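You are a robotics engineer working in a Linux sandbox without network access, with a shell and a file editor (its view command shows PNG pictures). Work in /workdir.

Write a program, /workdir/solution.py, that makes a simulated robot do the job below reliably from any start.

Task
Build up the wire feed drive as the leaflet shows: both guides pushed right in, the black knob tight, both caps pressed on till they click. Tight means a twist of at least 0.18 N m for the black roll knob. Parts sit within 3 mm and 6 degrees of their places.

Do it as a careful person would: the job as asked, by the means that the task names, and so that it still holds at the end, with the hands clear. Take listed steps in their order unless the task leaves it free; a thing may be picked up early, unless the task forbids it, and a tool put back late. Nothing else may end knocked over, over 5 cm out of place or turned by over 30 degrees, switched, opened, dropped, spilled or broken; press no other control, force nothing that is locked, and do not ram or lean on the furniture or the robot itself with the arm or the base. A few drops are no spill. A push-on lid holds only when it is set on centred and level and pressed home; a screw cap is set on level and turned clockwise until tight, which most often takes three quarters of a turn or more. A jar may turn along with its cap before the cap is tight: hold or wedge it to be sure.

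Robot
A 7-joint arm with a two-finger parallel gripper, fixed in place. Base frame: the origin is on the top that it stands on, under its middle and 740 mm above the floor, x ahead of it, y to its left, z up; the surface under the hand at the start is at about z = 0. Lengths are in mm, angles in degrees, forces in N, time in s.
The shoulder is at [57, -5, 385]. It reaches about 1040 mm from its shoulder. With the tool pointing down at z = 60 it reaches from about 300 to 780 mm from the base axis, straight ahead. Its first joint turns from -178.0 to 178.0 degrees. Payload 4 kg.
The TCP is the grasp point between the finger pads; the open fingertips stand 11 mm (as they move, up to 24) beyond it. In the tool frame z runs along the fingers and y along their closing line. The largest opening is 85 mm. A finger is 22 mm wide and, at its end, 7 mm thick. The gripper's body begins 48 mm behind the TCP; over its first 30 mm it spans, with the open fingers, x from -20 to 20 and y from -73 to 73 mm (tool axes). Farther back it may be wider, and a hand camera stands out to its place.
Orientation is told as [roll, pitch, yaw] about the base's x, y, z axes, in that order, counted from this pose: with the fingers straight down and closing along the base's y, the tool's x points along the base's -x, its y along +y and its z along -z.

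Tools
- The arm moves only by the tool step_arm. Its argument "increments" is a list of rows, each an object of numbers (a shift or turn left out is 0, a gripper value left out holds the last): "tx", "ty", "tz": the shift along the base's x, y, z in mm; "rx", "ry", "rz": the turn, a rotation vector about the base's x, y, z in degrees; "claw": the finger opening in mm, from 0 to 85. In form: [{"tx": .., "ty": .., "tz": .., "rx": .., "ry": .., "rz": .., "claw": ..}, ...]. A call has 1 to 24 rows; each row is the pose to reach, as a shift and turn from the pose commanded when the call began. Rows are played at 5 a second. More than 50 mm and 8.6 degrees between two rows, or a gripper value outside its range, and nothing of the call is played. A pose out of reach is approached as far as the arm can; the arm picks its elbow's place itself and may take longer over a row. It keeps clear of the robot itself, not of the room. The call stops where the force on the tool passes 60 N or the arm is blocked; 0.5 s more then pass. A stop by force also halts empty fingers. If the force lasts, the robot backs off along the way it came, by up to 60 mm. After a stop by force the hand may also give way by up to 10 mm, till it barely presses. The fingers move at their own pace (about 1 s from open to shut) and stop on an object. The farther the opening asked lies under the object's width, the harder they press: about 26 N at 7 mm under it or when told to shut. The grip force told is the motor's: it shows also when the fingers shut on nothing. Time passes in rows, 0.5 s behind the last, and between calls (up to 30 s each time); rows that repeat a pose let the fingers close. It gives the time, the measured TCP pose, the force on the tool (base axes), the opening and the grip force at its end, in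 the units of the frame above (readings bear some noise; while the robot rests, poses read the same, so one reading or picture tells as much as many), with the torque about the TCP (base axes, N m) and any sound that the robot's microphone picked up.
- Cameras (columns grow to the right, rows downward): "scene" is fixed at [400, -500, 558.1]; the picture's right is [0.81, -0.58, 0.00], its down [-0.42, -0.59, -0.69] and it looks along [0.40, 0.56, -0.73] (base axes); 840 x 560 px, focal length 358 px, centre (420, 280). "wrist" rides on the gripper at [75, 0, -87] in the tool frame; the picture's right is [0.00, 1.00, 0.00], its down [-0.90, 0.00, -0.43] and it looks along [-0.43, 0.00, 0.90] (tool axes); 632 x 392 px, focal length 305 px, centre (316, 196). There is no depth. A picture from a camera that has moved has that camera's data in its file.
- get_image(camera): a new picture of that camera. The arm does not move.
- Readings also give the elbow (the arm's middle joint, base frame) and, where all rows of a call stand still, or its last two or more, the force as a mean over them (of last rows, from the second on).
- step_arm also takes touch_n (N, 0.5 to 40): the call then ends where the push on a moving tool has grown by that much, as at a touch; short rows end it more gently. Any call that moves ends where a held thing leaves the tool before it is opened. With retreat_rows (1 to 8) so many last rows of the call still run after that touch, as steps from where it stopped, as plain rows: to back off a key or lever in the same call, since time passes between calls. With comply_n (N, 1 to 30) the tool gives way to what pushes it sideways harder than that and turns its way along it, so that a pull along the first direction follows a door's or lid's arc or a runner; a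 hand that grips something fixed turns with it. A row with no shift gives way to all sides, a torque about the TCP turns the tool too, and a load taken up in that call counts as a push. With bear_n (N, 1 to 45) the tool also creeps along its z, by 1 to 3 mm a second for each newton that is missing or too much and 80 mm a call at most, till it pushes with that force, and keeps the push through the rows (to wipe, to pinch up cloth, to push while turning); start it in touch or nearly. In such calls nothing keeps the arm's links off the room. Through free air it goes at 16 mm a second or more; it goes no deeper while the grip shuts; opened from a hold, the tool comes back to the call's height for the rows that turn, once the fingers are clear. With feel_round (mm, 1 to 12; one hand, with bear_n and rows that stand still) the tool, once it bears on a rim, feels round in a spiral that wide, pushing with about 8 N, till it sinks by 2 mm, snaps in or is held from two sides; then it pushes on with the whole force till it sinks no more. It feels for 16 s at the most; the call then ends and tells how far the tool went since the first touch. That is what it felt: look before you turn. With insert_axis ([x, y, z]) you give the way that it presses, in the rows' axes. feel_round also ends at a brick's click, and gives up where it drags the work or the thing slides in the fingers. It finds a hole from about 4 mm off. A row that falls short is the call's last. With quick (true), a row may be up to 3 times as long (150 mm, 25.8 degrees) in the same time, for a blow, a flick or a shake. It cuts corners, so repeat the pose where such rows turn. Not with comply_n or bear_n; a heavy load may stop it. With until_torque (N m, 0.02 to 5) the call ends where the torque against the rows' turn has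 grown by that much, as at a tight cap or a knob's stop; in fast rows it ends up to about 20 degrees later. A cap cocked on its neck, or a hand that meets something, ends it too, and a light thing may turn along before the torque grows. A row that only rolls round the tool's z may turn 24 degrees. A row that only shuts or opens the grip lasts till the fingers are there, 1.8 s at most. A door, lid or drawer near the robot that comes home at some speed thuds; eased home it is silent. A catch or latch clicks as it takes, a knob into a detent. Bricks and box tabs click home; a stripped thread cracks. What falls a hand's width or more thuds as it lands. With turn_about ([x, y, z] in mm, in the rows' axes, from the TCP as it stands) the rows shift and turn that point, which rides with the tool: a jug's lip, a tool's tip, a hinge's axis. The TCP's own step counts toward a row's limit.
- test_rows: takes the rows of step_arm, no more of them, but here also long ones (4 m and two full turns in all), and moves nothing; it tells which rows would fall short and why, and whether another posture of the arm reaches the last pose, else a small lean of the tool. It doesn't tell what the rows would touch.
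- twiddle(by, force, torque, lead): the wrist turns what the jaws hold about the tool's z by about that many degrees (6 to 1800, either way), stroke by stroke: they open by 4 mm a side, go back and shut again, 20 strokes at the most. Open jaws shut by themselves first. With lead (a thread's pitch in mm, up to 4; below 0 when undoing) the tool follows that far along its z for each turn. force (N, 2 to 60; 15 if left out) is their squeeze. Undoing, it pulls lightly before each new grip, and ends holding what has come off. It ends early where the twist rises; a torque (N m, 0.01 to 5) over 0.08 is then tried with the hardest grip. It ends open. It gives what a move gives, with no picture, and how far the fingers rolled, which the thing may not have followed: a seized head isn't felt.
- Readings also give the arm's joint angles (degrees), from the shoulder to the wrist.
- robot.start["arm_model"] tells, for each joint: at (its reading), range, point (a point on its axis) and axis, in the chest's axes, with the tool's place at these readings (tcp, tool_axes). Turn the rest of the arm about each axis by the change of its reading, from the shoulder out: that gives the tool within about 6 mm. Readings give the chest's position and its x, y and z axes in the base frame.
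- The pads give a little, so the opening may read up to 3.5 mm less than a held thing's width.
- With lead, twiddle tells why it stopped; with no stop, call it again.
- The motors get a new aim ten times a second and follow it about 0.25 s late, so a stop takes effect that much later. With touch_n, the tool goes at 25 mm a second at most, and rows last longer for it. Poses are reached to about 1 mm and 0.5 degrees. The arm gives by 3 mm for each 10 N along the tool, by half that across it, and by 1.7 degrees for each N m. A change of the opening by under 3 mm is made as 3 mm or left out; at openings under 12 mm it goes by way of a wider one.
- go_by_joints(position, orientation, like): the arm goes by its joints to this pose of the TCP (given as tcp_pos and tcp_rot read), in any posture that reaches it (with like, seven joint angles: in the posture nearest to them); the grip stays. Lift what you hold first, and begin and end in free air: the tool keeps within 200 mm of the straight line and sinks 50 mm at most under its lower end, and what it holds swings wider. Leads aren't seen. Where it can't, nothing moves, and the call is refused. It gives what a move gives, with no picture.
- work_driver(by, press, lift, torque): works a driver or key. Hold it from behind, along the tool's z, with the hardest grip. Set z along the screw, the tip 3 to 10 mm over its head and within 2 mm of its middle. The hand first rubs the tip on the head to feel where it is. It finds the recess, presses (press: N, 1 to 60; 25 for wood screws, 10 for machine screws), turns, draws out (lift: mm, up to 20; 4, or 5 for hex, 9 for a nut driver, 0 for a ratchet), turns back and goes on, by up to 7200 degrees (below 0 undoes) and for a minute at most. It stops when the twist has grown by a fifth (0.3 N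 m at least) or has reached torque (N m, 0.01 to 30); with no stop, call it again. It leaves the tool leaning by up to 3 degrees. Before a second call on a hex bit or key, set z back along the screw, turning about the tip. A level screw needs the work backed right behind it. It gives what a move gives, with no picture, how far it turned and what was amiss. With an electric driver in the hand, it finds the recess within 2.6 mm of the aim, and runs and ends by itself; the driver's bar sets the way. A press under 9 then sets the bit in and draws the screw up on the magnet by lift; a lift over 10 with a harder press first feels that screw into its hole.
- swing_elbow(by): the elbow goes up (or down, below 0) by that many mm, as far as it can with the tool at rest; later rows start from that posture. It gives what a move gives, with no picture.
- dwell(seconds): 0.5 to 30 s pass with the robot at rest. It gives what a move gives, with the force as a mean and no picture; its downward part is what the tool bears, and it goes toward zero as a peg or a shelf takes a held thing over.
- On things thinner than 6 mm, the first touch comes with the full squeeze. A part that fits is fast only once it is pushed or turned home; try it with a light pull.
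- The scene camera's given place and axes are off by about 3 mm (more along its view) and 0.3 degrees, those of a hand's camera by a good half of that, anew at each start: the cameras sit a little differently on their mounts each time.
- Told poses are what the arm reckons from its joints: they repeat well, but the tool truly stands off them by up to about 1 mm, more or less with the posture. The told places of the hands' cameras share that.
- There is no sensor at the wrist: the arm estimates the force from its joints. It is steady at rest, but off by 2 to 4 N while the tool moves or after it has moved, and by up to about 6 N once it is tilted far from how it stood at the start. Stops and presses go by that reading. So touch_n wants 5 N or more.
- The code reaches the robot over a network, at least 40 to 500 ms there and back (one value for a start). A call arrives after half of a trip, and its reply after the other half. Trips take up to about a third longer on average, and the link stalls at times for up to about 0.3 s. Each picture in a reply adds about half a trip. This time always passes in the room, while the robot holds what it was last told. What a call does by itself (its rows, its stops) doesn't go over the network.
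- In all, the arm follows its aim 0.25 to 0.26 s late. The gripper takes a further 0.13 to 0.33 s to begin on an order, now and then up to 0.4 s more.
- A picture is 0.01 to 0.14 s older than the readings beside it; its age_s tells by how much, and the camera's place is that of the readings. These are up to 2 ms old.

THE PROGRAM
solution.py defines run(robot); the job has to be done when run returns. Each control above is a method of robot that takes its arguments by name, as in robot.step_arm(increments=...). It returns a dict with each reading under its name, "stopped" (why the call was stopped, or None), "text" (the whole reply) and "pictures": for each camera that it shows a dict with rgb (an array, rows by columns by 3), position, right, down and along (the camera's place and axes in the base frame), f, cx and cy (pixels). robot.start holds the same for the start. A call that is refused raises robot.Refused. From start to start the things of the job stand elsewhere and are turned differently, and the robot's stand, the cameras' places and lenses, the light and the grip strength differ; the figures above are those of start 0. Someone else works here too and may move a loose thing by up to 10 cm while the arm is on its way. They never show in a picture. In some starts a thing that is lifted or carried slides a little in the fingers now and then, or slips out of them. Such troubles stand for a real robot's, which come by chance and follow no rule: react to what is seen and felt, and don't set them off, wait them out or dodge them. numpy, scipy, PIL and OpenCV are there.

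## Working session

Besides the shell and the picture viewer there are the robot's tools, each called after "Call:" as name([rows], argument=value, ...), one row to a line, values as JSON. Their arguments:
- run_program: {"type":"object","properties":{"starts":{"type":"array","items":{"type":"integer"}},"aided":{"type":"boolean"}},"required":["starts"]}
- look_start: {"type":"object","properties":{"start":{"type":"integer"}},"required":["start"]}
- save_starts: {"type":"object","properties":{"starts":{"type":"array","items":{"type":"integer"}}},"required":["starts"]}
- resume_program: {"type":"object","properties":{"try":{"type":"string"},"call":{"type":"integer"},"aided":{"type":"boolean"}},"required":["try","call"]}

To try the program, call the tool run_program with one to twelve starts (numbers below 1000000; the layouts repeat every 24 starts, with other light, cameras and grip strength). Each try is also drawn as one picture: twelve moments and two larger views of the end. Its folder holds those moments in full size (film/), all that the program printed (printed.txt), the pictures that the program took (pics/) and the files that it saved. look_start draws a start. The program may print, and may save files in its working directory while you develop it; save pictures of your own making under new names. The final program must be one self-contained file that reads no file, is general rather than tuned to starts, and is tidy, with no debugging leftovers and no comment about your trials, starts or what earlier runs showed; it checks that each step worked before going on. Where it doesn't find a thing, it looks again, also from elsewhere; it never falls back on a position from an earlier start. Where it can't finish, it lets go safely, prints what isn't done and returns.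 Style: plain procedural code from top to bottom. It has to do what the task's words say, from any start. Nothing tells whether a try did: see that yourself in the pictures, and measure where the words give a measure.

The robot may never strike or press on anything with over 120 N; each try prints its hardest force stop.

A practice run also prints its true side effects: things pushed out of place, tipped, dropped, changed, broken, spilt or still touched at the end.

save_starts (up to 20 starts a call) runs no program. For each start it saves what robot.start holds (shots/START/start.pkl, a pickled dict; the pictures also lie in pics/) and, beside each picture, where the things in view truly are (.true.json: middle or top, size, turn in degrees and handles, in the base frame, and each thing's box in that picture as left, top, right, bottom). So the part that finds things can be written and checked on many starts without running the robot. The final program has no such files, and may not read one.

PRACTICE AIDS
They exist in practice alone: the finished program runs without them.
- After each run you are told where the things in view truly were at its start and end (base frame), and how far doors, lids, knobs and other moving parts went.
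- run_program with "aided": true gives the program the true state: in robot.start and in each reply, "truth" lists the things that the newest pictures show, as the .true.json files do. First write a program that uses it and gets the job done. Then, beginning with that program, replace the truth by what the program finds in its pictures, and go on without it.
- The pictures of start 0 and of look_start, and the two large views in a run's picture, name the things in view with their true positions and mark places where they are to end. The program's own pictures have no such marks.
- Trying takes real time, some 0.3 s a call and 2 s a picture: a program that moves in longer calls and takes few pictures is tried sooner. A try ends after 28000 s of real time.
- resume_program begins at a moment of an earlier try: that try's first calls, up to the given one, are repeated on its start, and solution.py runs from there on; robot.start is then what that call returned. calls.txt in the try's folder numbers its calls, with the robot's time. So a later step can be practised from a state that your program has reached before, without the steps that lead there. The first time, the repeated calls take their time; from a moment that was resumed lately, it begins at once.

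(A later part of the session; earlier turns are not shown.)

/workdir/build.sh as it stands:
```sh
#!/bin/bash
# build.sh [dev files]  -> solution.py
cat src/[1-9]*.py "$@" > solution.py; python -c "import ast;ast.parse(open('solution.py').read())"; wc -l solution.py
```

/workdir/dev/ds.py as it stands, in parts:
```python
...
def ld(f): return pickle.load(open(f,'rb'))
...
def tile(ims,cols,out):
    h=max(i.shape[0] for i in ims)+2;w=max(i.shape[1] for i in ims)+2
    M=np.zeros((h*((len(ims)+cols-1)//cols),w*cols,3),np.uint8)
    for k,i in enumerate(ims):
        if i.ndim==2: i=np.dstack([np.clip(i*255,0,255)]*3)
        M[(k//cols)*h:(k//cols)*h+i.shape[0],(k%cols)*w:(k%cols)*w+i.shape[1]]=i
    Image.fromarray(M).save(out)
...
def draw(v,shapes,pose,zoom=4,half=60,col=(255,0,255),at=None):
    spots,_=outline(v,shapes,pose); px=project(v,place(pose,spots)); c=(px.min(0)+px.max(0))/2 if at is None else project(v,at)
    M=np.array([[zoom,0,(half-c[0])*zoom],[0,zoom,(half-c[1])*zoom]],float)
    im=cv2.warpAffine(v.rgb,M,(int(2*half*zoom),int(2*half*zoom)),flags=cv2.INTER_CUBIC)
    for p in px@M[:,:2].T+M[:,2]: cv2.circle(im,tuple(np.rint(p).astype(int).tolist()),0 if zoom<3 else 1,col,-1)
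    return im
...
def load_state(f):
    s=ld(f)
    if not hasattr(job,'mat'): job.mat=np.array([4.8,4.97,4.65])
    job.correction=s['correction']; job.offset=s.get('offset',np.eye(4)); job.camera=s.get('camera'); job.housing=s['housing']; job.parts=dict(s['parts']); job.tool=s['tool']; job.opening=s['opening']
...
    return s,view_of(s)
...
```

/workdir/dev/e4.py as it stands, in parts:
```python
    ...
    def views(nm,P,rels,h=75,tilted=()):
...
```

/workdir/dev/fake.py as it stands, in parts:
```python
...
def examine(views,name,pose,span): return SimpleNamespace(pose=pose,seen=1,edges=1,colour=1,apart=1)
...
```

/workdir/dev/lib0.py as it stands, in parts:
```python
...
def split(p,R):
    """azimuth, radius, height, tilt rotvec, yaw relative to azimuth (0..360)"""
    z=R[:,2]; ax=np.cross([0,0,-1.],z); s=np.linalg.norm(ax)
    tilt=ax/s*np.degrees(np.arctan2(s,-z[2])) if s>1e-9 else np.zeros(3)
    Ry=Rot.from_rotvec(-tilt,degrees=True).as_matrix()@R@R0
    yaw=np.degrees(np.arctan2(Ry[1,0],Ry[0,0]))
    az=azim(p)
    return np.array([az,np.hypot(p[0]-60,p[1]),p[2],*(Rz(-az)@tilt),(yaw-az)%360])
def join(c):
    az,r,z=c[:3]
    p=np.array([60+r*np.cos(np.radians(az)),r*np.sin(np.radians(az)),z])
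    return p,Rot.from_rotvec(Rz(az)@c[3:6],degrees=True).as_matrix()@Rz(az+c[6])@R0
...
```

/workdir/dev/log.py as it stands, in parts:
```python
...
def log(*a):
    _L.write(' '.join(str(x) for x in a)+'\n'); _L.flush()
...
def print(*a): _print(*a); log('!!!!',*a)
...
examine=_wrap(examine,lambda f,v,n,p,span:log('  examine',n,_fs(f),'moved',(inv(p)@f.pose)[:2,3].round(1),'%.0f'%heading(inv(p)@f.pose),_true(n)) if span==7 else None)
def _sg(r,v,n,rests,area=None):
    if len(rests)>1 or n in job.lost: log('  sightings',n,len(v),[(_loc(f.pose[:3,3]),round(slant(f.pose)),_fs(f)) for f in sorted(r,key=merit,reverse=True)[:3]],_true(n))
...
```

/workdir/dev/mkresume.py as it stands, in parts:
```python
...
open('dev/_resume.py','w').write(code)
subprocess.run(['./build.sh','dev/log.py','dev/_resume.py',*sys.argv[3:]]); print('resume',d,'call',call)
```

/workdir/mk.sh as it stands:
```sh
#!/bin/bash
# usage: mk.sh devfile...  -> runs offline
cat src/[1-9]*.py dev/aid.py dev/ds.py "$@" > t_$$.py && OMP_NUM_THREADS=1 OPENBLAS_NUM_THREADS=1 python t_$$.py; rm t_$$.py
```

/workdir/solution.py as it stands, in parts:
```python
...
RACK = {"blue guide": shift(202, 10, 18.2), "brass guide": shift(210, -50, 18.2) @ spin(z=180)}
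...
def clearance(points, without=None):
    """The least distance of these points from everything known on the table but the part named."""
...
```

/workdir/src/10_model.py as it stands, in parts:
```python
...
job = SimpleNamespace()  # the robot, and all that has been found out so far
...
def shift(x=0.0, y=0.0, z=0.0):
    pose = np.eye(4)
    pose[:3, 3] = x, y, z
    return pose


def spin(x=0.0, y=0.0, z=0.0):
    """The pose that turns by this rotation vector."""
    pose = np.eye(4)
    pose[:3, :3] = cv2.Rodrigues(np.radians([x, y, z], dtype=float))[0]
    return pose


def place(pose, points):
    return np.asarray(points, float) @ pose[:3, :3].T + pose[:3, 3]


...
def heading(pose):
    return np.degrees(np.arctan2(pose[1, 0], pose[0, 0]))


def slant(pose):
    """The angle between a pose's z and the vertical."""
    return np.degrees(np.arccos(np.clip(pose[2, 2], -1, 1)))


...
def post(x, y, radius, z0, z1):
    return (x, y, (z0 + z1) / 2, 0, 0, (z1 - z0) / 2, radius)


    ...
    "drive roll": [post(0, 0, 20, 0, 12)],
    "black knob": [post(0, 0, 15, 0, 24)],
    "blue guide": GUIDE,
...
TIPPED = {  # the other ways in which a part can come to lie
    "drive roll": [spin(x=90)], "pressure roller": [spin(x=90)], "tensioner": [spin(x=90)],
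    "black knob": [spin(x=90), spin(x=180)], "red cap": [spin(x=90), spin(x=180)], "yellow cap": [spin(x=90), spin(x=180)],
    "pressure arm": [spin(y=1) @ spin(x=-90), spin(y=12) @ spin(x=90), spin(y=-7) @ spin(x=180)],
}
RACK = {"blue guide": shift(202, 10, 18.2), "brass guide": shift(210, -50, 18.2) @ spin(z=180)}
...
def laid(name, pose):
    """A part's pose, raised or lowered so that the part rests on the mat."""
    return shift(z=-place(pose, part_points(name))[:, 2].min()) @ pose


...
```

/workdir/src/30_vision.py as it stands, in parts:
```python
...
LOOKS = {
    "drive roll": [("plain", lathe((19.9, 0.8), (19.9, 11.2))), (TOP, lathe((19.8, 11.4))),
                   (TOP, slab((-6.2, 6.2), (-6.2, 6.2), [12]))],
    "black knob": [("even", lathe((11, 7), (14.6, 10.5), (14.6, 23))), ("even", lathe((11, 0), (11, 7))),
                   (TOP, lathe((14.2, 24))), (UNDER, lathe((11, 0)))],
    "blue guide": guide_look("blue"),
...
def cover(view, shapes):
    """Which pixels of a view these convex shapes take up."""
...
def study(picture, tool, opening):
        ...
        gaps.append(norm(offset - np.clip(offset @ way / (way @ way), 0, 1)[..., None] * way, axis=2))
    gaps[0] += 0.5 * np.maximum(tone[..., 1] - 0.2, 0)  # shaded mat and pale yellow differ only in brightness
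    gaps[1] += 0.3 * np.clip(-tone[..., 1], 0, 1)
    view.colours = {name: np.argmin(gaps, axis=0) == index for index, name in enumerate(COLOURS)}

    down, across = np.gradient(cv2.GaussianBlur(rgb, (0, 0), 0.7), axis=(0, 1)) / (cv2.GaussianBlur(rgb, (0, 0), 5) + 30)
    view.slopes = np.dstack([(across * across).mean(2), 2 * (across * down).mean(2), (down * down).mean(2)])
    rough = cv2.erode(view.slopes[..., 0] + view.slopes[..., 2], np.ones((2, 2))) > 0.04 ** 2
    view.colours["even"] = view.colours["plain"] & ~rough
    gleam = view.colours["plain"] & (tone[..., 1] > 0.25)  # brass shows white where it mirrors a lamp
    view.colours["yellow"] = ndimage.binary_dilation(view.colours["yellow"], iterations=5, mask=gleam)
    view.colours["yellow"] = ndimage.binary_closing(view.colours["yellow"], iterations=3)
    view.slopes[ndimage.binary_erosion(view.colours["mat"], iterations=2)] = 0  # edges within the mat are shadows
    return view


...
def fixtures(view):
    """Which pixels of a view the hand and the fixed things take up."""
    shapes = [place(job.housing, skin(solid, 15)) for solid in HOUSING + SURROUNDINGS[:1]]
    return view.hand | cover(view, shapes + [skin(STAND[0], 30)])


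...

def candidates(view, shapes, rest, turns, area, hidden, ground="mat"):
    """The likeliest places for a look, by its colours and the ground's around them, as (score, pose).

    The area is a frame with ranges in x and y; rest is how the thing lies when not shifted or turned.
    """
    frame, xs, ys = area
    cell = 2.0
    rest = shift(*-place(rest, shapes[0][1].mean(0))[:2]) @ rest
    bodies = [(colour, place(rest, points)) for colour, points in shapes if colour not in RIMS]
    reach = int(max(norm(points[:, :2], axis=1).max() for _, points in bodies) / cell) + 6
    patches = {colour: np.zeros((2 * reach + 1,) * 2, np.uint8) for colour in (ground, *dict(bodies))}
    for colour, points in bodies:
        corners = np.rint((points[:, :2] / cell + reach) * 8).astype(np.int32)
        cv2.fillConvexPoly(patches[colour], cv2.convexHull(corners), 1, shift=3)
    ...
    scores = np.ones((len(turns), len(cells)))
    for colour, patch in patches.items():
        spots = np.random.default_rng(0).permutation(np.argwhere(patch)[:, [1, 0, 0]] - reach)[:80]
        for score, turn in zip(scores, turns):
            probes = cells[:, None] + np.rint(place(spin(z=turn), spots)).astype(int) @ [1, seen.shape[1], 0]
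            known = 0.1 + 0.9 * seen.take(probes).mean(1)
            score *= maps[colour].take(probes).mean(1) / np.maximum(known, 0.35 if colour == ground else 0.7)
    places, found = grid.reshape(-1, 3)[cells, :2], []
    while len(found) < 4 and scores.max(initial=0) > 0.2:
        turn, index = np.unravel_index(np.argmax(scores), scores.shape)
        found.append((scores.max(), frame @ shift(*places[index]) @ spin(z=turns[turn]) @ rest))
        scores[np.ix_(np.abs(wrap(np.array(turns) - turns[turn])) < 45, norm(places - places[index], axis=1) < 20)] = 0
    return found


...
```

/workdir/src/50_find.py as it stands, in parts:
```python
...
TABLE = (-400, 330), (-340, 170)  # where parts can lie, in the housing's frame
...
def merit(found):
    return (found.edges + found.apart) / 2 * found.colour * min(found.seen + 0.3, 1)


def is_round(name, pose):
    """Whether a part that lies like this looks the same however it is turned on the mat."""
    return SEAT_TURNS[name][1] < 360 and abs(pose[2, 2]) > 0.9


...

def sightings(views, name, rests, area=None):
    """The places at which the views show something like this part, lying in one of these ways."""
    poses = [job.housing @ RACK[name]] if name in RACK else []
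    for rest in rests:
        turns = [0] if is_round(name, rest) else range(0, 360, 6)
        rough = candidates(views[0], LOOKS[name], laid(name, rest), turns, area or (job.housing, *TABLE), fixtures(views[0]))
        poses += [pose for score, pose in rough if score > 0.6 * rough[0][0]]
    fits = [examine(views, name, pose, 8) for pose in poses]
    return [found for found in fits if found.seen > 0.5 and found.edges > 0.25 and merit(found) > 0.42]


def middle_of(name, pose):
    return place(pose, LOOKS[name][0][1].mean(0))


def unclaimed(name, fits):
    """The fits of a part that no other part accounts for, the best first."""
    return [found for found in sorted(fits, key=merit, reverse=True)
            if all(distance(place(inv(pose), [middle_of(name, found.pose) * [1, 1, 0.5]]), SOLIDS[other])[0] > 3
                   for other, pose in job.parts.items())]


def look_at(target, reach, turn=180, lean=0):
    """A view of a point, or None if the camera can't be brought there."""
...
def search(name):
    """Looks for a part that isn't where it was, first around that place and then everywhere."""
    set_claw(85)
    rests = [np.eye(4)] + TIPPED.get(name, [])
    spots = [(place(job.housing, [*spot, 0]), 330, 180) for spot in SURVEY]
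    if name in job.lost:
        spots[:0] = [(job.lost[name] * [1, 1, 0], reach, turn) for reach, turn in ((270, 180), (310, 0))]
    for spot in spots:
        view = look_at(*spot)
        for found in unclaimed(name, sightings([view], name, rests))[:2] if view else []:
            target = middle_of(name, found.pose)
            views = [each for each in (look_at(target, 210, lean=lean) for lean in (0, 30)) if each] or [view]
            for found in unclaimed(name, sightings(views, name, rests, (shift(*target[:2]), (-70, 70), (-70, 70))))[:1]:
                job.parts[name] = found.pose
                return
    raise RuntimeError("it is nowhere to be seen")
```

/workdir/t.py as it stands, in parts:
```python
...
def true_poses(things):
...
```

View /tmp/a.png

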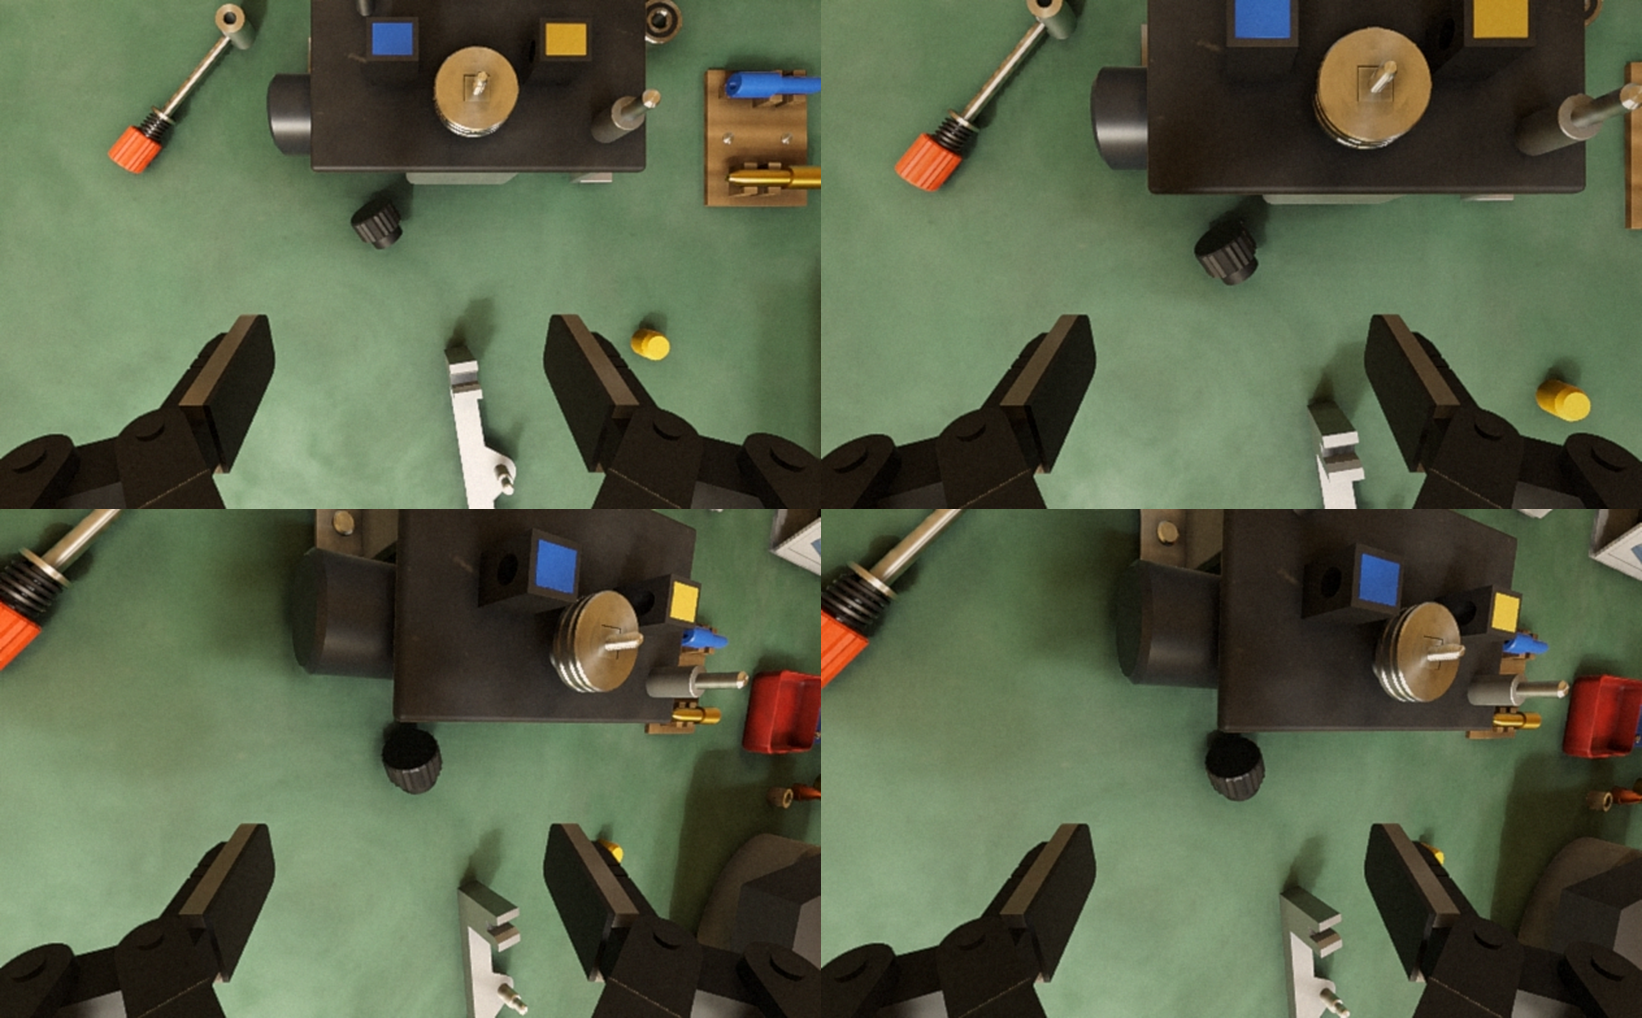

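```bash
cd /workdir && python - <<'E'
import re
p='src/10_model.py'; s=open(p).read()
s=s.replace('"black knob": [post(0, 0, 15, 0, 24)],','"black knob": [post(0, 0, 11, 0, 8), post(0, 0, 15, 7.5, 24)],')
s=s.replace('''    "black knob": [spin(x=90), spin(x=180)], "red cap": [spin(x=90), spin(x=180)], "yellow cap": [spin(x=90), spin(x=180)],
''','''    "red cap": [spin(x=90), spin(x=180)], "yellow cap": [spin(x=90), spin(x=180)],
    "black knob": [spin(x=62), spin(x=90), spin(x=180)],
''')
open(p,'w').write(s)
E
cat dev/ds.py dev/aid.py; cat dev/t17.py; cat dev/t21.py
```

```text
import pickle,glob,sys,time,types,os
from PIL import Image
def ld(f): return pickle.load(open(f,'rb'))
DS=sorted(glob.glob('runs/014_start2[49]')+glob.glob('runs/014_start31')+glob.glob('runs/015_start*'))
def tile(ims,cols,out):
    h=max(i.shape[0] for i in ims)+2;w=max(i.shape[1] for i in ims)+2
    M=np.zeros((h*((len(ims)+cols-1)//cols),w*cols,3),np.uint8)
    for k,i in enumerate(ims):
        if i.ndim==2: i=np.dstack([np.clip(i*255,0,255)]*3)
        M[(k//cols)*h:(k//cols)*h+i.shape[0],(k%cols)*w:(k%cols)*w+i.shape[1]]=i
    Image.fromarray(M).save(out)
def view_of(s):
    v=study(s['pic'],s['tool'],s['opening']); v.rgb=s['pic']['rgb']; return v
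def draw(v,shapes,pose,zoom=4,half=60,col=(255,0,255),at=None):
    spots,_=outline(v,shapes,pose); px=project(v,place(pose,spots)); c=(px.min(0)+px.max(0))/2 if at is None else project(v,at)
    M=np.array([[zoom,0,(half-c[0])*zoom],[0,zoom,(half-c[1])*zoom]],float)
    im=cv2.warpAffine(v.rgb,M,(int(2*half*zoom),int(2*half*zoom)),flags=cv2.INTER_CUBIC)
    for p in px@M[:,:2].T+M[:,2]: cv2.circle(im,tuple(np.rint(p).astype(int).tolist()),0 if zoom<3 else 1,col,-1)
    return im
def reset():
    job.offset=np.eye(4); job.correction=np.eye(4); job.mat=np.array([4.8,4.97,4.65]); job.housing=None; job.parts={}
def load_state(f):
    s=ld(f)
    if not hasattr(job,'mat'): job.mat=np.array([4.8,4.97,4.65])
    job.correction=s['correction']; job.offset=s.get('offset',np.eye(4)); job.camera=s.get('camera'); job.housing=s['housing']; job.parts=dict(s['parts']); job.tool=s['tool']; job.opening=s['opening']
    job.lost={}; job.held=s['held']; job.in_hand=s['in_hand']; job.placed=s['placed']; job.arm_turn=s['arm_turn']; job.leaflets=s['leaflets']
    return s,view_of(s)
def fs(f): return f"seen{f.seen:.2f} edges{f.edges:.2f} col{f.colour:.2f} ap{f.apart:.2f}"
import pickle, time
SHORT={'square-bored drive roll':'drive roll','pressure arm':'pressure arm','pressure roller':'pressure roller','blue inlet guide':'blue guide','brass outlet guide':'brass guide','orange-knobbed tensioner':'tensioner','black roll knob':'black knob','red pivot cap':'red cap','yellow axle cap':'yellow cap'}
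def true_poses(things):
    out={}
    for t in things or []:
        n=SHORT.get(t['name'])
        if not n: continue
        c=np.array(t['centre'],float); P=shift(*c)@spin(z=t['yaw'])
        h=t['size'][2]/2
        if n=='pressure arm': P=P@shift(-64.5,7.3,-19.5)
        elif n=='tensioner': P=P@spin(z=90)@shift(-53.3,0,-10)
        elif n=='blue guide': P=P@spin(z=90)@shift(-6,0,0)
        elif n=='brass guide': P=P@spin(z=90)@shift(-6,0,0)
        else: P=P@shift(z=-h)
        out[n]=P
    return out
def brief(tag=''):
    r=job.reply
    loc=place(inv(job.housing),job.tool[:3,3]).round(1) if job.housing is not None else ''
    print(f"{tag:14s} t{r['clock']} H{loc} F{r['force']} M{r['moment']} w{r['grip_width']}/{r['grip_force']} q{np.round(r['joint angles']).astype(int).tolist()} stop={str(r['stopped'])[:60]}", {k:v for k,v in r.items() if k not in ('stopped','text','clock','tcp_pos','tcp_rot','force','moment','grip_width','grip_force','joint angles','elbow','chest position','chest axes','truth','pictures','taken','mean force',"joints allow a turn about the tool's z of") and not k.startswith('stopped')} or '')
def snap(name):
    r=job.robot.get_image(camera='wrist'); pic=r['pictures']['wrist']
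    pickle.dump(dict(pic=pic,truth=r.get('truth'),tool=job.tool,opening=job.opening,housing=job.housing,parts=dict(job.parts),held=job.held,in_hand=job.in_hand),open(name+'.pkl','wb'))
    return r
def begin(robot):
    job.robot=robot; job.housing=None; job.parts={}; job.held=None; job.in_hand=None; job.leaflet_foot=45
    note(robot.start); job.aim=job.tool
np.set_printoptions(suppress=True,linewidth=200)
def begin(robot):
    job.robot=robot; job.housing=None; job.parts={}; job.held=None; job.in_hand=None; job.leaflets=[]
    job.arm_model=robot.start['arm_model']; job.chest=robot.start['chest position']
    note(robot.start); job.aim=job.tool
    p=robot.start['pictures']['wrist']; C=shift(*p['position']); C[:3,:3]=Rotation.from_matrix(np.array([p['right'],p['down'],p['along']]).T).as_matrix()
    job.camera=inv(job.tool)@C
def true_leaflets(things):
    out=[]
    for t in things or []:
        if 'leaflet' in t['name']:
            out.append(shift(t['centre'][0],t['centre'][1],0)@spin(z=t['yaw'])@shift(y=-t['size'][1]/2)@spin(x=-27))
    return out
def true_housing(parts):
    b,c=parts['blue guide'],parts['brass guide']
    H=spin(z=heading(b)); H[:3,3]=(b[:3,3]+c[:3,3])/2; H=H@shift(-206,20,0); H[2,3]=0; return H
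# true / false merits of sightings over survey views
import re,collections
T=collections.defaultdict(list);F=collections.defaultdict(list)
dirs=[d for a in os.environ.get('RUNS','020 025').split() for d in sorted(glob.glob(f'runs/{a}_start*'))]
for d in dirs:
    txt=open(d+'/log.txt').read(); part=txt[txt.index('SURVEY'):txt.index('leaflets')]
    ks=re.findall(r'look (p\d+)',part)[:6]; truth={}
    for k in ks: truth.update(true_poses(ld(f'{d}/{k}.pkl')['truth']))
    for k in ks:
        s,v=load_state(f'{d}/{k}.pkl')
        for n in RANKING:
            rest=np.eye(4); turns=[0] if is_round(n,rest) else range(0,360,6)
            rough=candidates(v,LOOKS[n],laid(n,rest),turns,(job.housing,*TABLE),fixtures(v))
            poses=[p for sc,p in rough if sc>0.6*rough[0][0]]+([job.housing@RACK[n]] if n in RACK else [])
            for p in poses:
                f=examine([v],n,p,8)
                if f.seen<.5: continue
                ds={m:distance(place(inv(truth[m]),[middle_of(n,f.pose)*[1,1,.5]]),SOLIDS[m])[0] for m in truth}
                ok=n in truth and norm(middle_of(n,f.pose)-middle_of(n,truth[n]))<6 and norm(f.pose[:2,3]-truth[n][:2,3])<10
                tag=(round(merit(f),2),fs(f),d[5:]+'/'+k,round(slant(f.pose)))
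                if ok: T[n].append(tag)
                elif not any(ds.get(m,99)<3 for m in RANKING[:RANKING.index(n)]): F[n].append(tag+(min(ds,key=ds.get) if min(ds.values())<3 else '',))
for n in RANKING:
    print(n,'TRUE',len(T[n]),np.percentile([t[0] for t in T[n]],[0,5,20,50]).round(2),'flipped',sum(t[3]>90 for t in T[n]),min(T[n]))
    for t in sorted(F[n],reverse=True)[:2]: print('     false',t)
_route=route
def route(goal,pose):
    try: return _route(goal,pose)
    except RuntimeError:
        start=np.array(job.reply['joint angles']); print('start',start.round(),'goal',goal.round(),'%.1f %.1f'%(swept_clearance(start),swept_clearance(goal)))
        for stops in list(detours(start,goal,pose))[-9:]:
            if any(s is None for s in stops): print('  none'); continue
            print('  ',[round(min(swept_clearance(j) for j in np.linspace(a,b,15))) for a,b in zip([start]+stops,stops+[goal])],end='')
        print(); raise
for i,n,k,x,y,h in ((13,'yellow cap',1,85,-79,140),(19,'black knob',0,6,-80,-52),(4,'tensioner',0,-241,26,125)):
    layout(i); names=list(SEATS)
    for m in names[:names.index(n)]: job.parts[m]=seat_of(m); job.placed.append(m)
    job.parts[n]=job.housing@shift(x,y)@spin(z=h)@laid(n,TIPPED[n][k])
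    try: fake_mount(n); print('ok',TRACE)
    except RuntimeError as e: print(e,TRACE)
```

```bash
cd /workdir && cat > dev/t22.py <<'E'
# usage: D=dir N=name P="22 23 25,26" 
d,n=os.environ['D'],os.environ['N']; ims=[]
for grp in os.environ['P'].split():
    vs=[load_state(f'{d}/p{int(k):03d}.pkl')[1] for k in grp.split(',')]
    job.lost={n:0}
    rests=[np.eye(4)]+TIPPED.get(n,[])
    t=time.time()
    fits=[]
    for rest in rests:
        turns=[0] if is_round(n,rest) else range(0,360,6)
        area=(job.housing,*TABLE)
        if 'A' in os.environ: area=(job.housing@shift(*eval(os.environ['A'])),(-70,70),(-70,70))
        rough=candidates(vs[0],LOOKS[n],laid(n,rest),turns,area,fixtures(vs[0]))
        for sc,p in rough:
            if sc>0.6*rough[0][0]:
                f=examine(vs,n,p,8); f.sc=sc; fits.append(f)
    fits.sort(key=merit,reverse=True)
    print(grp,'%.1fs'%(time.time()-t))
    for f in fits[:5]: print('    ',place(inv(job.housing),middle_of(n,f.pose)).round(1),'slant%.0f head%.0f'%(slant(f.pose),heading(inv(job.housing)@f.pose)),'sc%.2f'%f.sc,fs(f),'merit%.2f'%merit(f))
    for v in vs:
        if fits: ims.append(draw(v,LOOKS[n],fits[0].pose,3,int(os.environ.get('H',45))))
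tile(ims,5,'/tmp/a.png')
E
D=runs/026_start32 N="black knob" P="22 23 24 25,26 27,28" ./mk.sh dev/t22.py
```

```text
22 0.9s
     [  16.8 -241.3   14.7] slant90 head100 sc0.46 seen0.85 edges0.56 col0.79 ap0.75 merit0.52
     [  15.8 -237.9   13.5] slant0 head0 sc0.41 seen0.86 edges0.35 col0.80 ap0.79 merit0.45
     [  16.2 -239.5   13.5] slant0 head0 sc0.31 seen0.81 edges0.35 col0.79 ap0.80 merit0.45
     [  14.1 -236.5   14.7] slant90 head34 sc0.44 seen0.90 edges0.33 col0.78 ap0.83 merit0.45
     [  16.6 -243.9   14.6] slant118 head105 sc0.55 seen0.74 edges0.38 col0.76 ap0.78 merit0.44
23 0.9s
     [  16.6 -240.    13.5] slant0 head0 sc0.41 seen1.00 edges0.40 col0.78 ap0.78 merit0.46
     [  19.5 -240.6   16.1] slant62 head-105 sc0.43 seen1.00 edges0.43 col0.66 ap0.80 merit0.40
     [  16.9 -242.3   14.6] slant118 head103 sc0.51 seen1.00 edges0.31 col0.72 ap0.76 merit0.39
     [  18.4 -240.8   16.1] slant62 head-6 sc0.43 seen1.00 edges0.31 col0.71 ap0.73 merit0.37
     [  12.2 -231.5   13.5] slant0 head0 sc0.41 seen1.00 edges0.26 col0.73 ap0.72 merit0.36
24 0.8s
     [-51.3 -80.8  10.5] slant180 head0 sc0.51 seen0.84 edges0.69 col0.61 ap0.95 merit0.50
     [-53.7 -77.2  10.5] slant180 head0 sc0.53 seen0.67 edges0.70 col0.59 ap0.94 merit0.47
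     [-52.4 -79.7  14.7] slant90 head109 sc0.53 seen0.84 edges0.59 col0.57 ap0.94 merit0.44
     [-53.3 -79.1  16.1] slant62 head-28 sc0.49 seen0.82 edges0.49 col0.57 ap0.96 merit0.41
     [-52.6 -79.6  14.7] slant90 head-174 sc0.59 seen0.54 edges0.71 col0.58 ap0.96 merit0.41
25,26 1.6s
     [-51.5 -81.6  10.5] slant180 head0 sc0.36 seen1.00 edges0.33 col0.51 ap0.96 merit0.32
     [-51.1 -80.   10.5] slant180 head0 sc0.36 seen1.00 edges0.27 col0.48 ap0.98 merit0.30
     [   9.6 -200.6   14.7] slant90 head170 sc0.49 seen0.87 edges0.27 col0.50 ap0.83 merit0.28
     [   8.9 -193.3   14.6] slant118 head171 sc0.46 seen0.93 edges0.23 col0.47 ap0.93 merit0.28
     [-52.5 -75.5  14.7] slant90 head-82 sc0.48 seen1.00 edges0.28 col0.45 ap0.89 merit0.27
27,28 1.4s
     [-52.6 -78.5  16.1] slant62 head-151 sc0.42 seen1.00 edges0.44 col0.52 ap0.97 merit0.37
     [-51.1 -80.9  10.5] slant180 head0 sc0.38 seen1.00 edges0.33 col0.53 ap0.95 merit0.34
     [-50.6 -80.1  14.7] slant90 head-141 sc0.49 seen1.00 edges0.33 col0.53 ap0.95 merit0.33
     [-53.7 -76.   10.5] slant180 head0 sc0.39 seen1.00 edges0.31 col0.48 ap0.93 merit0.30
     [-48.8 -75.5  14.7] slant90 head-91 sc0.50 seen1.00 edges0.29 col0.50 ap0.85 merit0.29
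```

View /tmp/a.png

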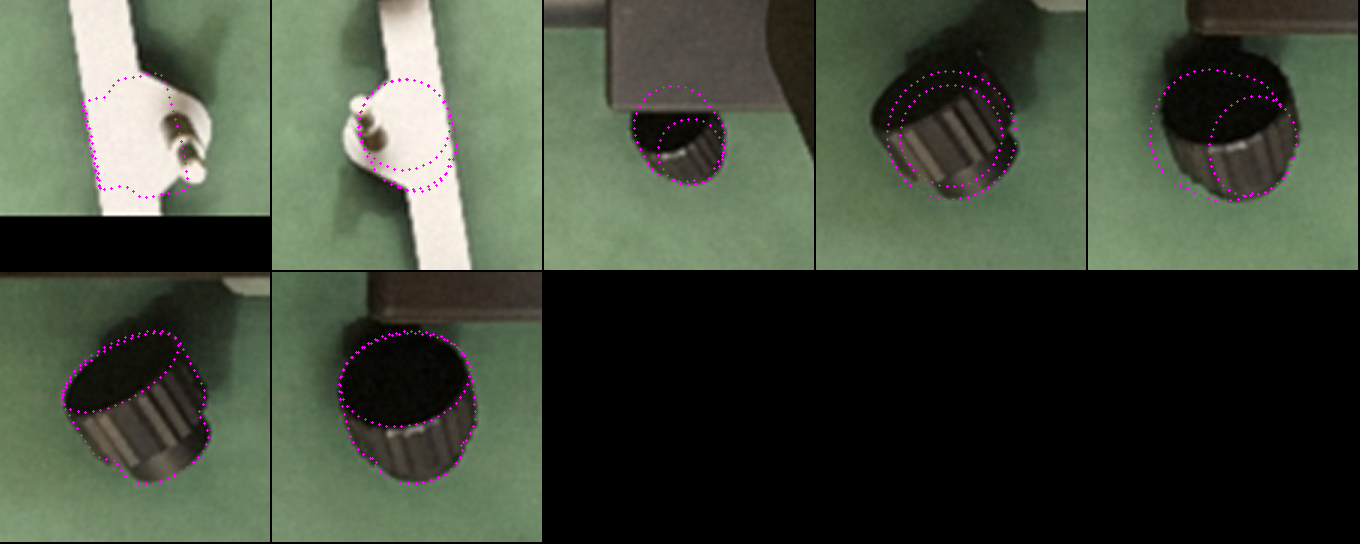

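```bash
cd /workdir && cat > dev/t23.py <<'E'
import re
rows=[]
for d in [d for a in '015 020 025 026'.split() for d in sorted(glob.glob(f'runs/{a}_start*'))]:
    if not os.path.exists(d+'/log.txt'): continue
    txt=open(d+'/log.txt').read()
    if 'SURVEY' not in txt or 'leaflets' not in txt: continue
    part=txt[txt.index('SURVEY'):txt.index('leaflets')]
    out=[]
    for k in re.findall(r'look (p\d+)',part)[:6]:
        s=ld(f'{d}/{k}.pkl'); tp=true_poses(s['truth'])
        if 'black knob' not in tp or 'correction' not in s or 'camera' not in s: continue
        s,v=load_state(f'{d}/{k}.pkl')
        m=cover(v,[place(tp['black knob'],LOOKS['black knob'][0][1]*[.85,.85,1])])&~fixtures(v)
        if m.sum()<200: continue
        tone=np.log(cv2.GaussianBlur(v.rgb.astype(np.float32),(0,0),0.8)+10)-job.mat
        out.append('%.1f/%.1f p%.1f e%.1f'%(*np.percentile(tone[m][:,1],[50,95]),v.colours['plain'][m].mean(),v.colours['even'][m].mean()))
    print(d[5:],' | '.join(out))
E
./mk.sh dev/t23.py
```

```text
020_start28 -0.3/-0.3 p0.9 e0.8 | -0.7/-0.7 p0.9 e0.8 | -0.9/-0.8 p0.9 e0.9
020_start29 -0.3/-0.2 p1.0 e0.8 | -0.5/-0.5 p0.9 e0.8 | -1.0/-0.9 p0.8 e0.7 | -0.9/-0.8 p1.0 e1.0 | -1.1/-1.1 p1.0 e0.9
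020_start31 -0.5/-0.4 p1.0 e0.9 | -1.0/-1.0 p0.9 e0.9 | -1.1/-1.0 p1.0 e1.0
020_start32 -0.3/-0.2 p0.8 e0.5 | -0.7/-0.6 p0.9 e0.8 | -0.8/-0.8 p0.9 e0.8
020_start37 -0.0/0.0 p0.9 e0.8 | -0.8/-0.7 p0.8 e0.7 | -0.8/-0.7 p1.0 e1.0
020_start38 -0.3/-0.2 p1.0 e0.9 | -0.9/-0.9 p0.9 e0.8 | -1.0/-0.9 p1.0 e1.0
020_start40 -0.9/-0.9 p1.0 e0.9 | -1.1/-1.0 p1.0 e0.9
020_start44 -0.4/-0.3 p0.9 e0.7 | -0.4/-0.3 p1.0 e0.8
025_start32 -0.3/-0.2 p0.8 e0.6 | -0.7/-0.6 p0.9 e0.8 | -0.8/-0.8 p0.9 e0.9 | -1.1/-1.1 p0.9 e0.9
025_start33 -0.8/-0.8 p1.0 e0.9 | -1.0/-1.0 p1.0 e0.9
025_start35 -0.2/-0.1 p1.0 e0.9 | -0.8/-0.7 p1.0 e0.9 | -1.0/-0.9 p1.0 e0.9
025_start44 -0.4/-0.3 p0.9 e0.7 | -0.4/-0.3 p1.0 e0.8 | -0.9/-0.8 p1.0 e0.9
025_start46 -0.4/-0.3 p1.0 e0.9 | -0.5/-0.2 p1.0 e0.8 | -0.9/-0.9 p0.9 e0.8 | -1.0/-0.8 p1.0 e1.0
025_start47 -0.3/-0.3 p1.0 e0.9 | -1.0/-0.9 p1.0 e0.9 | -1.1/-1.0 p1.0 e0.9 | -1.5/-1.3 p1.0 e0.9
026_start32 -0.3/-0.2 p0.8 e0.6 | -0.7/-0.6 p0.9 e0.8 | -0.8/-0.7 p1.0 e0.9 | -1.1/-1.1 p0.9 e0.9
026_start35 -0.2/-0.1 p1.0 e0.9 | -0.8/-0.7 p1.0 e0.9 | -1.0/-0.9 p1.0 e0.9
026_start45 -0.1/-0.1 p1.0 e0.9 | -0.8/-0.8 p1.0 e1.0
026_start46 -0.4/-0.3 p1.0 e0.9 | -0.5/-0.2 p1.0 e0.8 | -0.9/-0.9 p1.0 e0.8 | -1.0/-0.8 p1.0 e1.0
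026_start47 -0.3/-0.3 p1.0 e0.9 | -1.0/-0.8 p1.0 e0.8 | -1.1/-1.0 p1.0 e0.9
```

```bash
cd /workdir && python - <<'E'
p='src/30_vision.py'; s=open(p).read()
s=s.replace('''    view.colours["even"] = view.colours["plain"] & ~rough
''','''    view.colours["black"] = view.colours["plain"] & (tone[..., 1] < np.where(rough, -0.6, 0.2))
''').replace('("even"','("black"')
s=s.replace('def candidates(view, shapes, rest, turns, area, hidden, ground="mat"):','def candidates(view, shapes, rest, turns, area, hidden, ground="mat", spread=45):')
s=s.replace('''    The area is a frame with ranges in x and y; rest is how the thing lies when not shifted or turned.
''','''    The area is a frame with ranges in x and y; rest is how the thing lies when not shifted or turned.
    Poses at one place differ in their turn by the spread or more.
''')
s=s.replace("while len(found) < 4 and","while len(found) < 270 / spread and").replace("- turns[turn])) < 45,","- turns[turn])) < spread,")
open(p,'w').write(s)
p='src/50_find.py'; s=open(p).read()
s=s.replace('''        rough = candidates(views[0], LOOKS[name], laid(name, rest), turns, area or (job.housing, *TABLE), fixtures(views[0]))
''','''        rough = candidates(views[0], LOOKS[name], laid(name, rest), turns, area or (job.housing, *TABLE),
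                           fixtures(views[0]), spread=15 if area else 45)
''')
open(p,'w').write(s)
p='dev/t22.py'; s=open(p).read()
s=s.replace("fixtures(vs[0]))","fixtures(vs[0]),spread=15 if 'A' in os.environ else 45)")
s=s.replace("tile(ims","""for v in vs: ims.append(cv2.resize(v.colours[LOOKS[n][0][0]].astype(np.float32),None,fx=.43,fy=.43))
tile(ims""")
open(p,'w').write(s)
E
grep -n '"even"' src/*.py; D=runs/026_start32 N="black knob" P="22 23 24" ./mk.sh dev/t22.py;  A="-52,-80" D=runs/026_start32 N="black knob" P="25,26 27,28" ./mk.sh dev/t22.py
```

```text
22 0.8s
     [-50.8 -80.4  10.5] slant180 head0 sc0.60 seen1.00 edges0.39 col0.69 ap1.00 merit0.48
     [-52.  -78.5  16.1] slant62 head-144 sc0.60 seen1.00 edges0.40 col0.62 ap1.00 merit0.44
     [-48.7 -84.6  10.5] slant180 head0 sc0.60 seen1.00 edges0.36 col0.64 ap0.94 merit0.41
     [-47.6 -76.4  14.6] slant118 head-49 sc0.55 seen1.00 edges0.36 col0.59 ap1.00 merit0.40
     [-53.9 -76.3  14.7] slant90 head160 sc0.64 seen1.00 edges0.39 col0.59 ap0.96 merit0.40
23 0.7s
     [-50.7 -80.4  10.5] slant180 head0 sc0.56 seen1.00 edges0.44 col0.62 ap1.00 merit0.44
     [-51.5 -78.8  16.1] slant62 head-146 sc0.57 seen1.00 edges0.44 col0.55 ap1.00 merit0.40
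     [-52.8 -78.   14.7] slant90 head178 sc0.59 seen1.00 edges0.36 col0.56 ap1.00 merit0.38
     [-49.1 -76.4  14.6] slant118 head-38 sc0.48 seen1.00 edges0.43 col0.53 ap1.00 merit0.38
     [-48.2 -84.8  10.5] slant180 head0 sc0.57 seen1.00 edges0.37 col0.57 ap0.95 merit0.37
24 0.8s
     [-51.3 -80.8  10.5] slant180 head0 sc0.68 seen0.84 edges0.69 col0.83 ap0.95 merit0.68
     [-53.7 -77.2  10.5] slant180 head0 sc0.68 seen0.67 edges0.70 col0.84 ap0.94 merit0.67
     [-51.8 -80.   14.6] slant118 head-157 sc0.71 seen0.63 edges0.69 col0.83 ap0.95 merit0.63
     [-52.8 -79.7  14.7] slant90 head-175 sc0.76 seen0.56 edges0.69 col0.83 ap0.96 merit0.59
     [-51.1 -76.6  14.6] slant118 head-38 sc0.66 seen0.79 edges0.47 col0.81 ap0.96 merit0.58
25,26 3.6s
     [-52.4 -78.4  16.1] slant62 head-147 sc0.56 seen1.00 edges0.46 col0.68 ap0.98 merit0.49
     [-52.4 -78.7  16.1] slant62 head-141 sc0.53 seen1.00 edges0.38 col0.68 ap0.98 merit0.46
     [-51.4 -81.5  10.5] slant180 head0 sc0.57 seen1.00 edges0.32 col0.71 ap0.95 merit0.45
     [-51.8 -78.7  14.7] slant90 head-147 sc0.67 seen1.00 edges0.30 col0.70 ap0.98 merit0.45
     [-52.5 -78.6  16.1] slant62 head-158 sc0.56 seen1.00 edges0.33 col0.67 ap0.99 merit0.45
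27,28 4.0s
     [-52.6 -78.3  16.1] slant62 head-147 sc0.57 seen1.00 edges0.49 col0.70 ap0.94 merit0.50
     [-52.6 -78.3  16.1] slant62 head-146 sc0.60 seen1.00 edges0.48 col0.71 ap0.94 merit0.50
     [-52.6 -78.5  16.1] slant62 head-153 sc0.61 seen1.00 edges0.40 col0.70 ap0.95 merit0.47
     [-51.1 -80.9  10.5] slant180 head0 sc0.61 seen1.00 edges0.33 col0.73 ap0.94 merit0.46
     [-50.6 -80.1  14.7] slant90 head-141 sc0.69 seen1.00 edges0.33 col0.72 ap0.94 merit0.46
```

View /tmp/a.png

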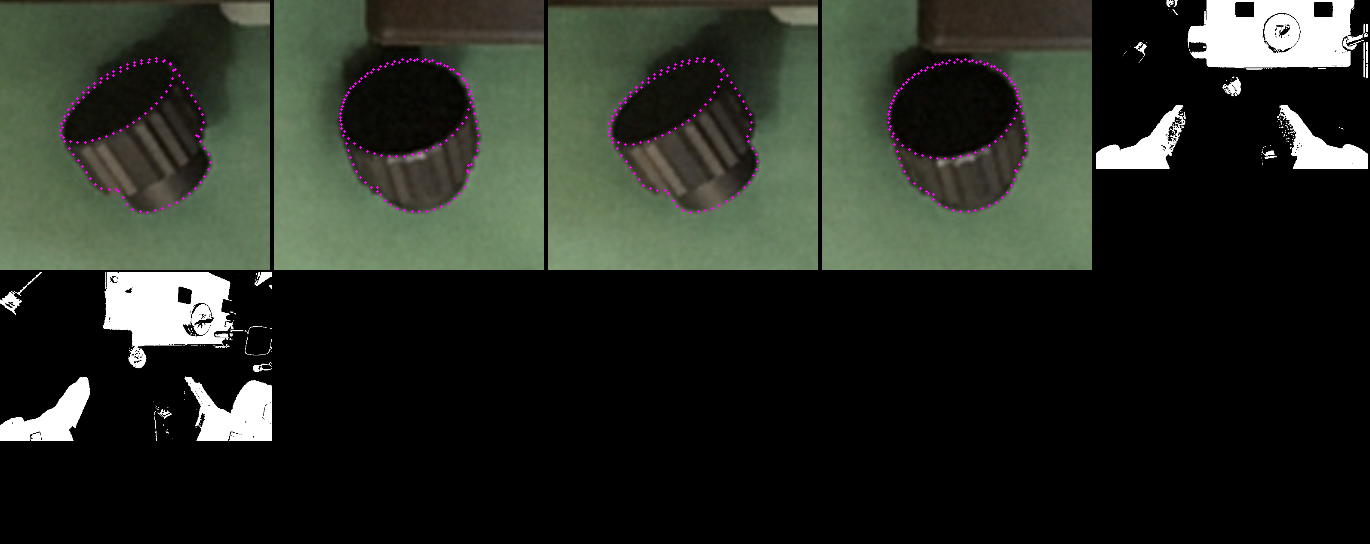

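```bash
cd /workdir && python - <<'E'
p='src/50_find.py'; s=open(p).read()
old=s[s.index("def sightings("):s.index("def middle_of(")]
new='''def sightings(views, name, rests, near=None):
    """Where the views show something like this part lying in one of these ways, near a point or anywhere."""
    area = (job.housing, *TABLE) if near is None else (shift(*near[:2]), (-70, 70), (-70, 70))
    spread, least = (45, 0.42) if near is None else (15, 0.37)
    poses = [job.housing @ RACK[name]] if name in RACK else []
    for rest in rests:
        turns = [0] if is_round(name, rest) else range(0, 360, 6)
        rough = candidates(views[0], LOOKS[name], laid(name, rest), turns, area, fixtures(views[0]), spread=spread)
        poses += [pose for score, pose in rough if score > 0.6 * rough[0][0]]
    fits = [examine(views, name, pose, 8) for pose in poses]
    return [found for found in fits if found.seen > 0.5 and found.edges > 0.25 and merit(found) > least]


'''
s=s.replace(old,new)
old=s[s.index("    for spot in spots:\n        view = look_at(*spot)"):]
new='''    for spot in spots:
        view = look_at(*spot)
        places = [middle_of(name, found.pose) for found in unclaimed(name, sightings([view], name, rests))] if view else []
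        for target in [each for each in places if clearance(each[None]) > 0][:2]:
            views = [each for each in (look_at(target, 210, lean=lean) for lean in (0, 30)) if each] or [view]
            for found in unclaimed(name, sightings(views, name, rests, target))[:1]:
                job.parts[name] = found.pose
                return
    raise RuntimeError("it is nowhere to be seen")


'''
s=s.replace(old,new)
open(p,'w').write(s)
p='dev/log.py'; s=open(p).read()
s=s.replace("def _sg(r,v,n,rests,area=None)","def _sg(r,v,n,rests,near=None)")
open(p,'w').write(s)
E
cat dev/mkresume.py; python dev/mkresume.py runs/026_start32 4; tail -c 900 solution.py
```

```text
# usage: mkresume.py run_dir state_no [extra dev files]
import sys,re,base64,subprocess
d,n=sys.argv[1],int(sys.argv[2]); t=float(re.search(r'STATE %d t (\S+)'%n,open(d+'/log.txt').read())[1])
calls=[l.split() for l in open(d+'/calls.txt') if l[0].isdigit()]
call=[c[0] for c in calls if abs(float(c[1])-t)<0.06 and 'get_image' not in c[3]][-1]
code='''
def _resume(robot):
    import zlib,base64
    vars(job).update(pickle.loads(zlib.decompress(base64.b64decode(%r))))
    job.robot=robot
def run(robot):
    _resume(robot)
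    try:
        for name in list(SEATS)[len(job.placed):][:_COUNT]:
            if not carry_out(name) and name not in job.placed: break
    finally: log('END t%%.0f'%%job.reply['clock'])
_COUNT=9
'''%base64.b64encode(open(d+'/state%02d.z'%n,'rb').read())
open('dev/_resume.py','w').write(code)
subprocess.run(['./build.sh','dev/log.py','dev/_resume.py',*sys.argv[3:]]); print('resume',d,'call',call)
1511 solution.py
resume runs/026_start32 call 70
z/v0eMfiL/03Zc/6xc++2VP/emvvvRjf+Ed97794N/f9uQH/8y/P/g59COHOb70yy6P+bHvuRdfe+rqkwcHvtDzCx567O37X/tDu4c/3zzy0NuvXn9o8883r3rLb772uV9164GHnvhf3vGzv3jrX/77X/vtb/+On771Q6/64I98y488cPmtH//Nf/nwh/idL3n9V75q94FbO9//p67uf+JX3PqNn/t5X/LKT/n+Szv/8z/93q+4/fde+v9+/c/9jRsHn/fuj7z6Hdd/9hcv/b7f8PyTj/9fX/78qDVuP7zN/b0HXvHA0Q+8tx/+N3Lj1N/zJX/w57/h+3/h0vGvJf/5ys9upx8/ed2Wn0jOprl1dKXffXlc+Lcf/fR+5Seee+Hxf9eufObBhx47+MfpKzvP3X7wT9ibf6L/1cOfhj7+v9/63pNVLj7k5OO3Tl83coVpP9Hf/sjhP1LtvfK5F9145KEnHrq+/ycPhnvjJ5y+av+9B2N/7a2DNK+88mCla9cOLut/O/xnr4PXfOEv/u1P+yP3fs7lo9ccRHDt+kEEZ9/7tz/rD3zwj/7ypx9/79MHh/rYk2/ZO/jhtqzVO/7EO3/mf/zIrdOP/+WJrV65+a//2v03xrX69F3/P+JmErc='))))
    job.robot=robot
def run(robot):
    _resume(robot)
    try:
        for name in list(SEATS)[len(job.placed):][:_COUNT]:
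            if not carry_out(name) and name not in job.placed: break
    finally: log('END t%.0f'%job.reply['clock'])
_COUNT=9
```

Call:
resume_program(try="026_start32", call=70, aided=true)

```text
start 32: the program ran to its end; ended at 1475 s after 427 calls; force stops 0; side effects: none; picture: runs/027_start32/film.png
truly, at the start (base frame, mm): square-bored drive roll middle [187.0, 606.0, 6.0], turned 92.0 degrees; pressure arm middle [59.0, 402.0, 20.0], turned 9.0 degrees; pressure roller middle [350.0, 287.0, 6.0], turned -144.0 degrees; blue inlet guide middle [305.0, 213.0, 18.0], turned -180.0 degrees; brass outlet guide middle [245.0, 217.0, 18.0], turned 0.0 degrees; orange-knobbed tensioner middle [304.0, 599.0, 10.0], turned 51.0 degrees; black roll knob middle [144.0, 473.0, 12.0], turned -63.0 degrees; red pivot cap middle [360.0, 396.0, 8.0], turned -150.0 degrees; yellow axle cap middle [136.0, 291.0, 8.0], turned -122.0 degrees; feed drive leaflet middle [501.0, 405.0, 133.0], turned -89.0 degrees
truly, at the end (base frame, mm): square-bored drive roll middle [274.0, 420.0, 78.0], turned 90.0 degrees; pressure arm middle [319.0, 412.0, 82.0], turned -90.0 degrees; pressure roller middle [311.0, 420.0, 78.0], turned 4.0 degrees; blue inlet guide middle [295.0, 466.0, 78.0], turned -105.0 degrees; brass outlet guide middle [295.0, 374.0, 78.0], turned 178.0 degrees; orange-knobbed tensioner middle [317.0, 348.0, 94.0], turned -90.0 degrees; black roll knob middle [274.0, 420.0, 96.0], turned 15.0 degrees; red pivot cap middle [327.0, 475.0, 95.0], turned 127.0 degrees; yellow axle cap middle [310.0, 420.0, 93.0], turned -62.0 degrees; feed drive leaflet middle [501.0, 405.0, 133.0], turned -89.0 degrees; red tray middle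 [250.0, 30.0, 12.0], turned -90.0 degrees
black knob: it slipped out of the fingers
red cap: it slipped out of the fingers
red cap: it slipped out of the fingers
pressure roller: it slipped out of the fingers
pressure roller: it slipped out of the fingers
```

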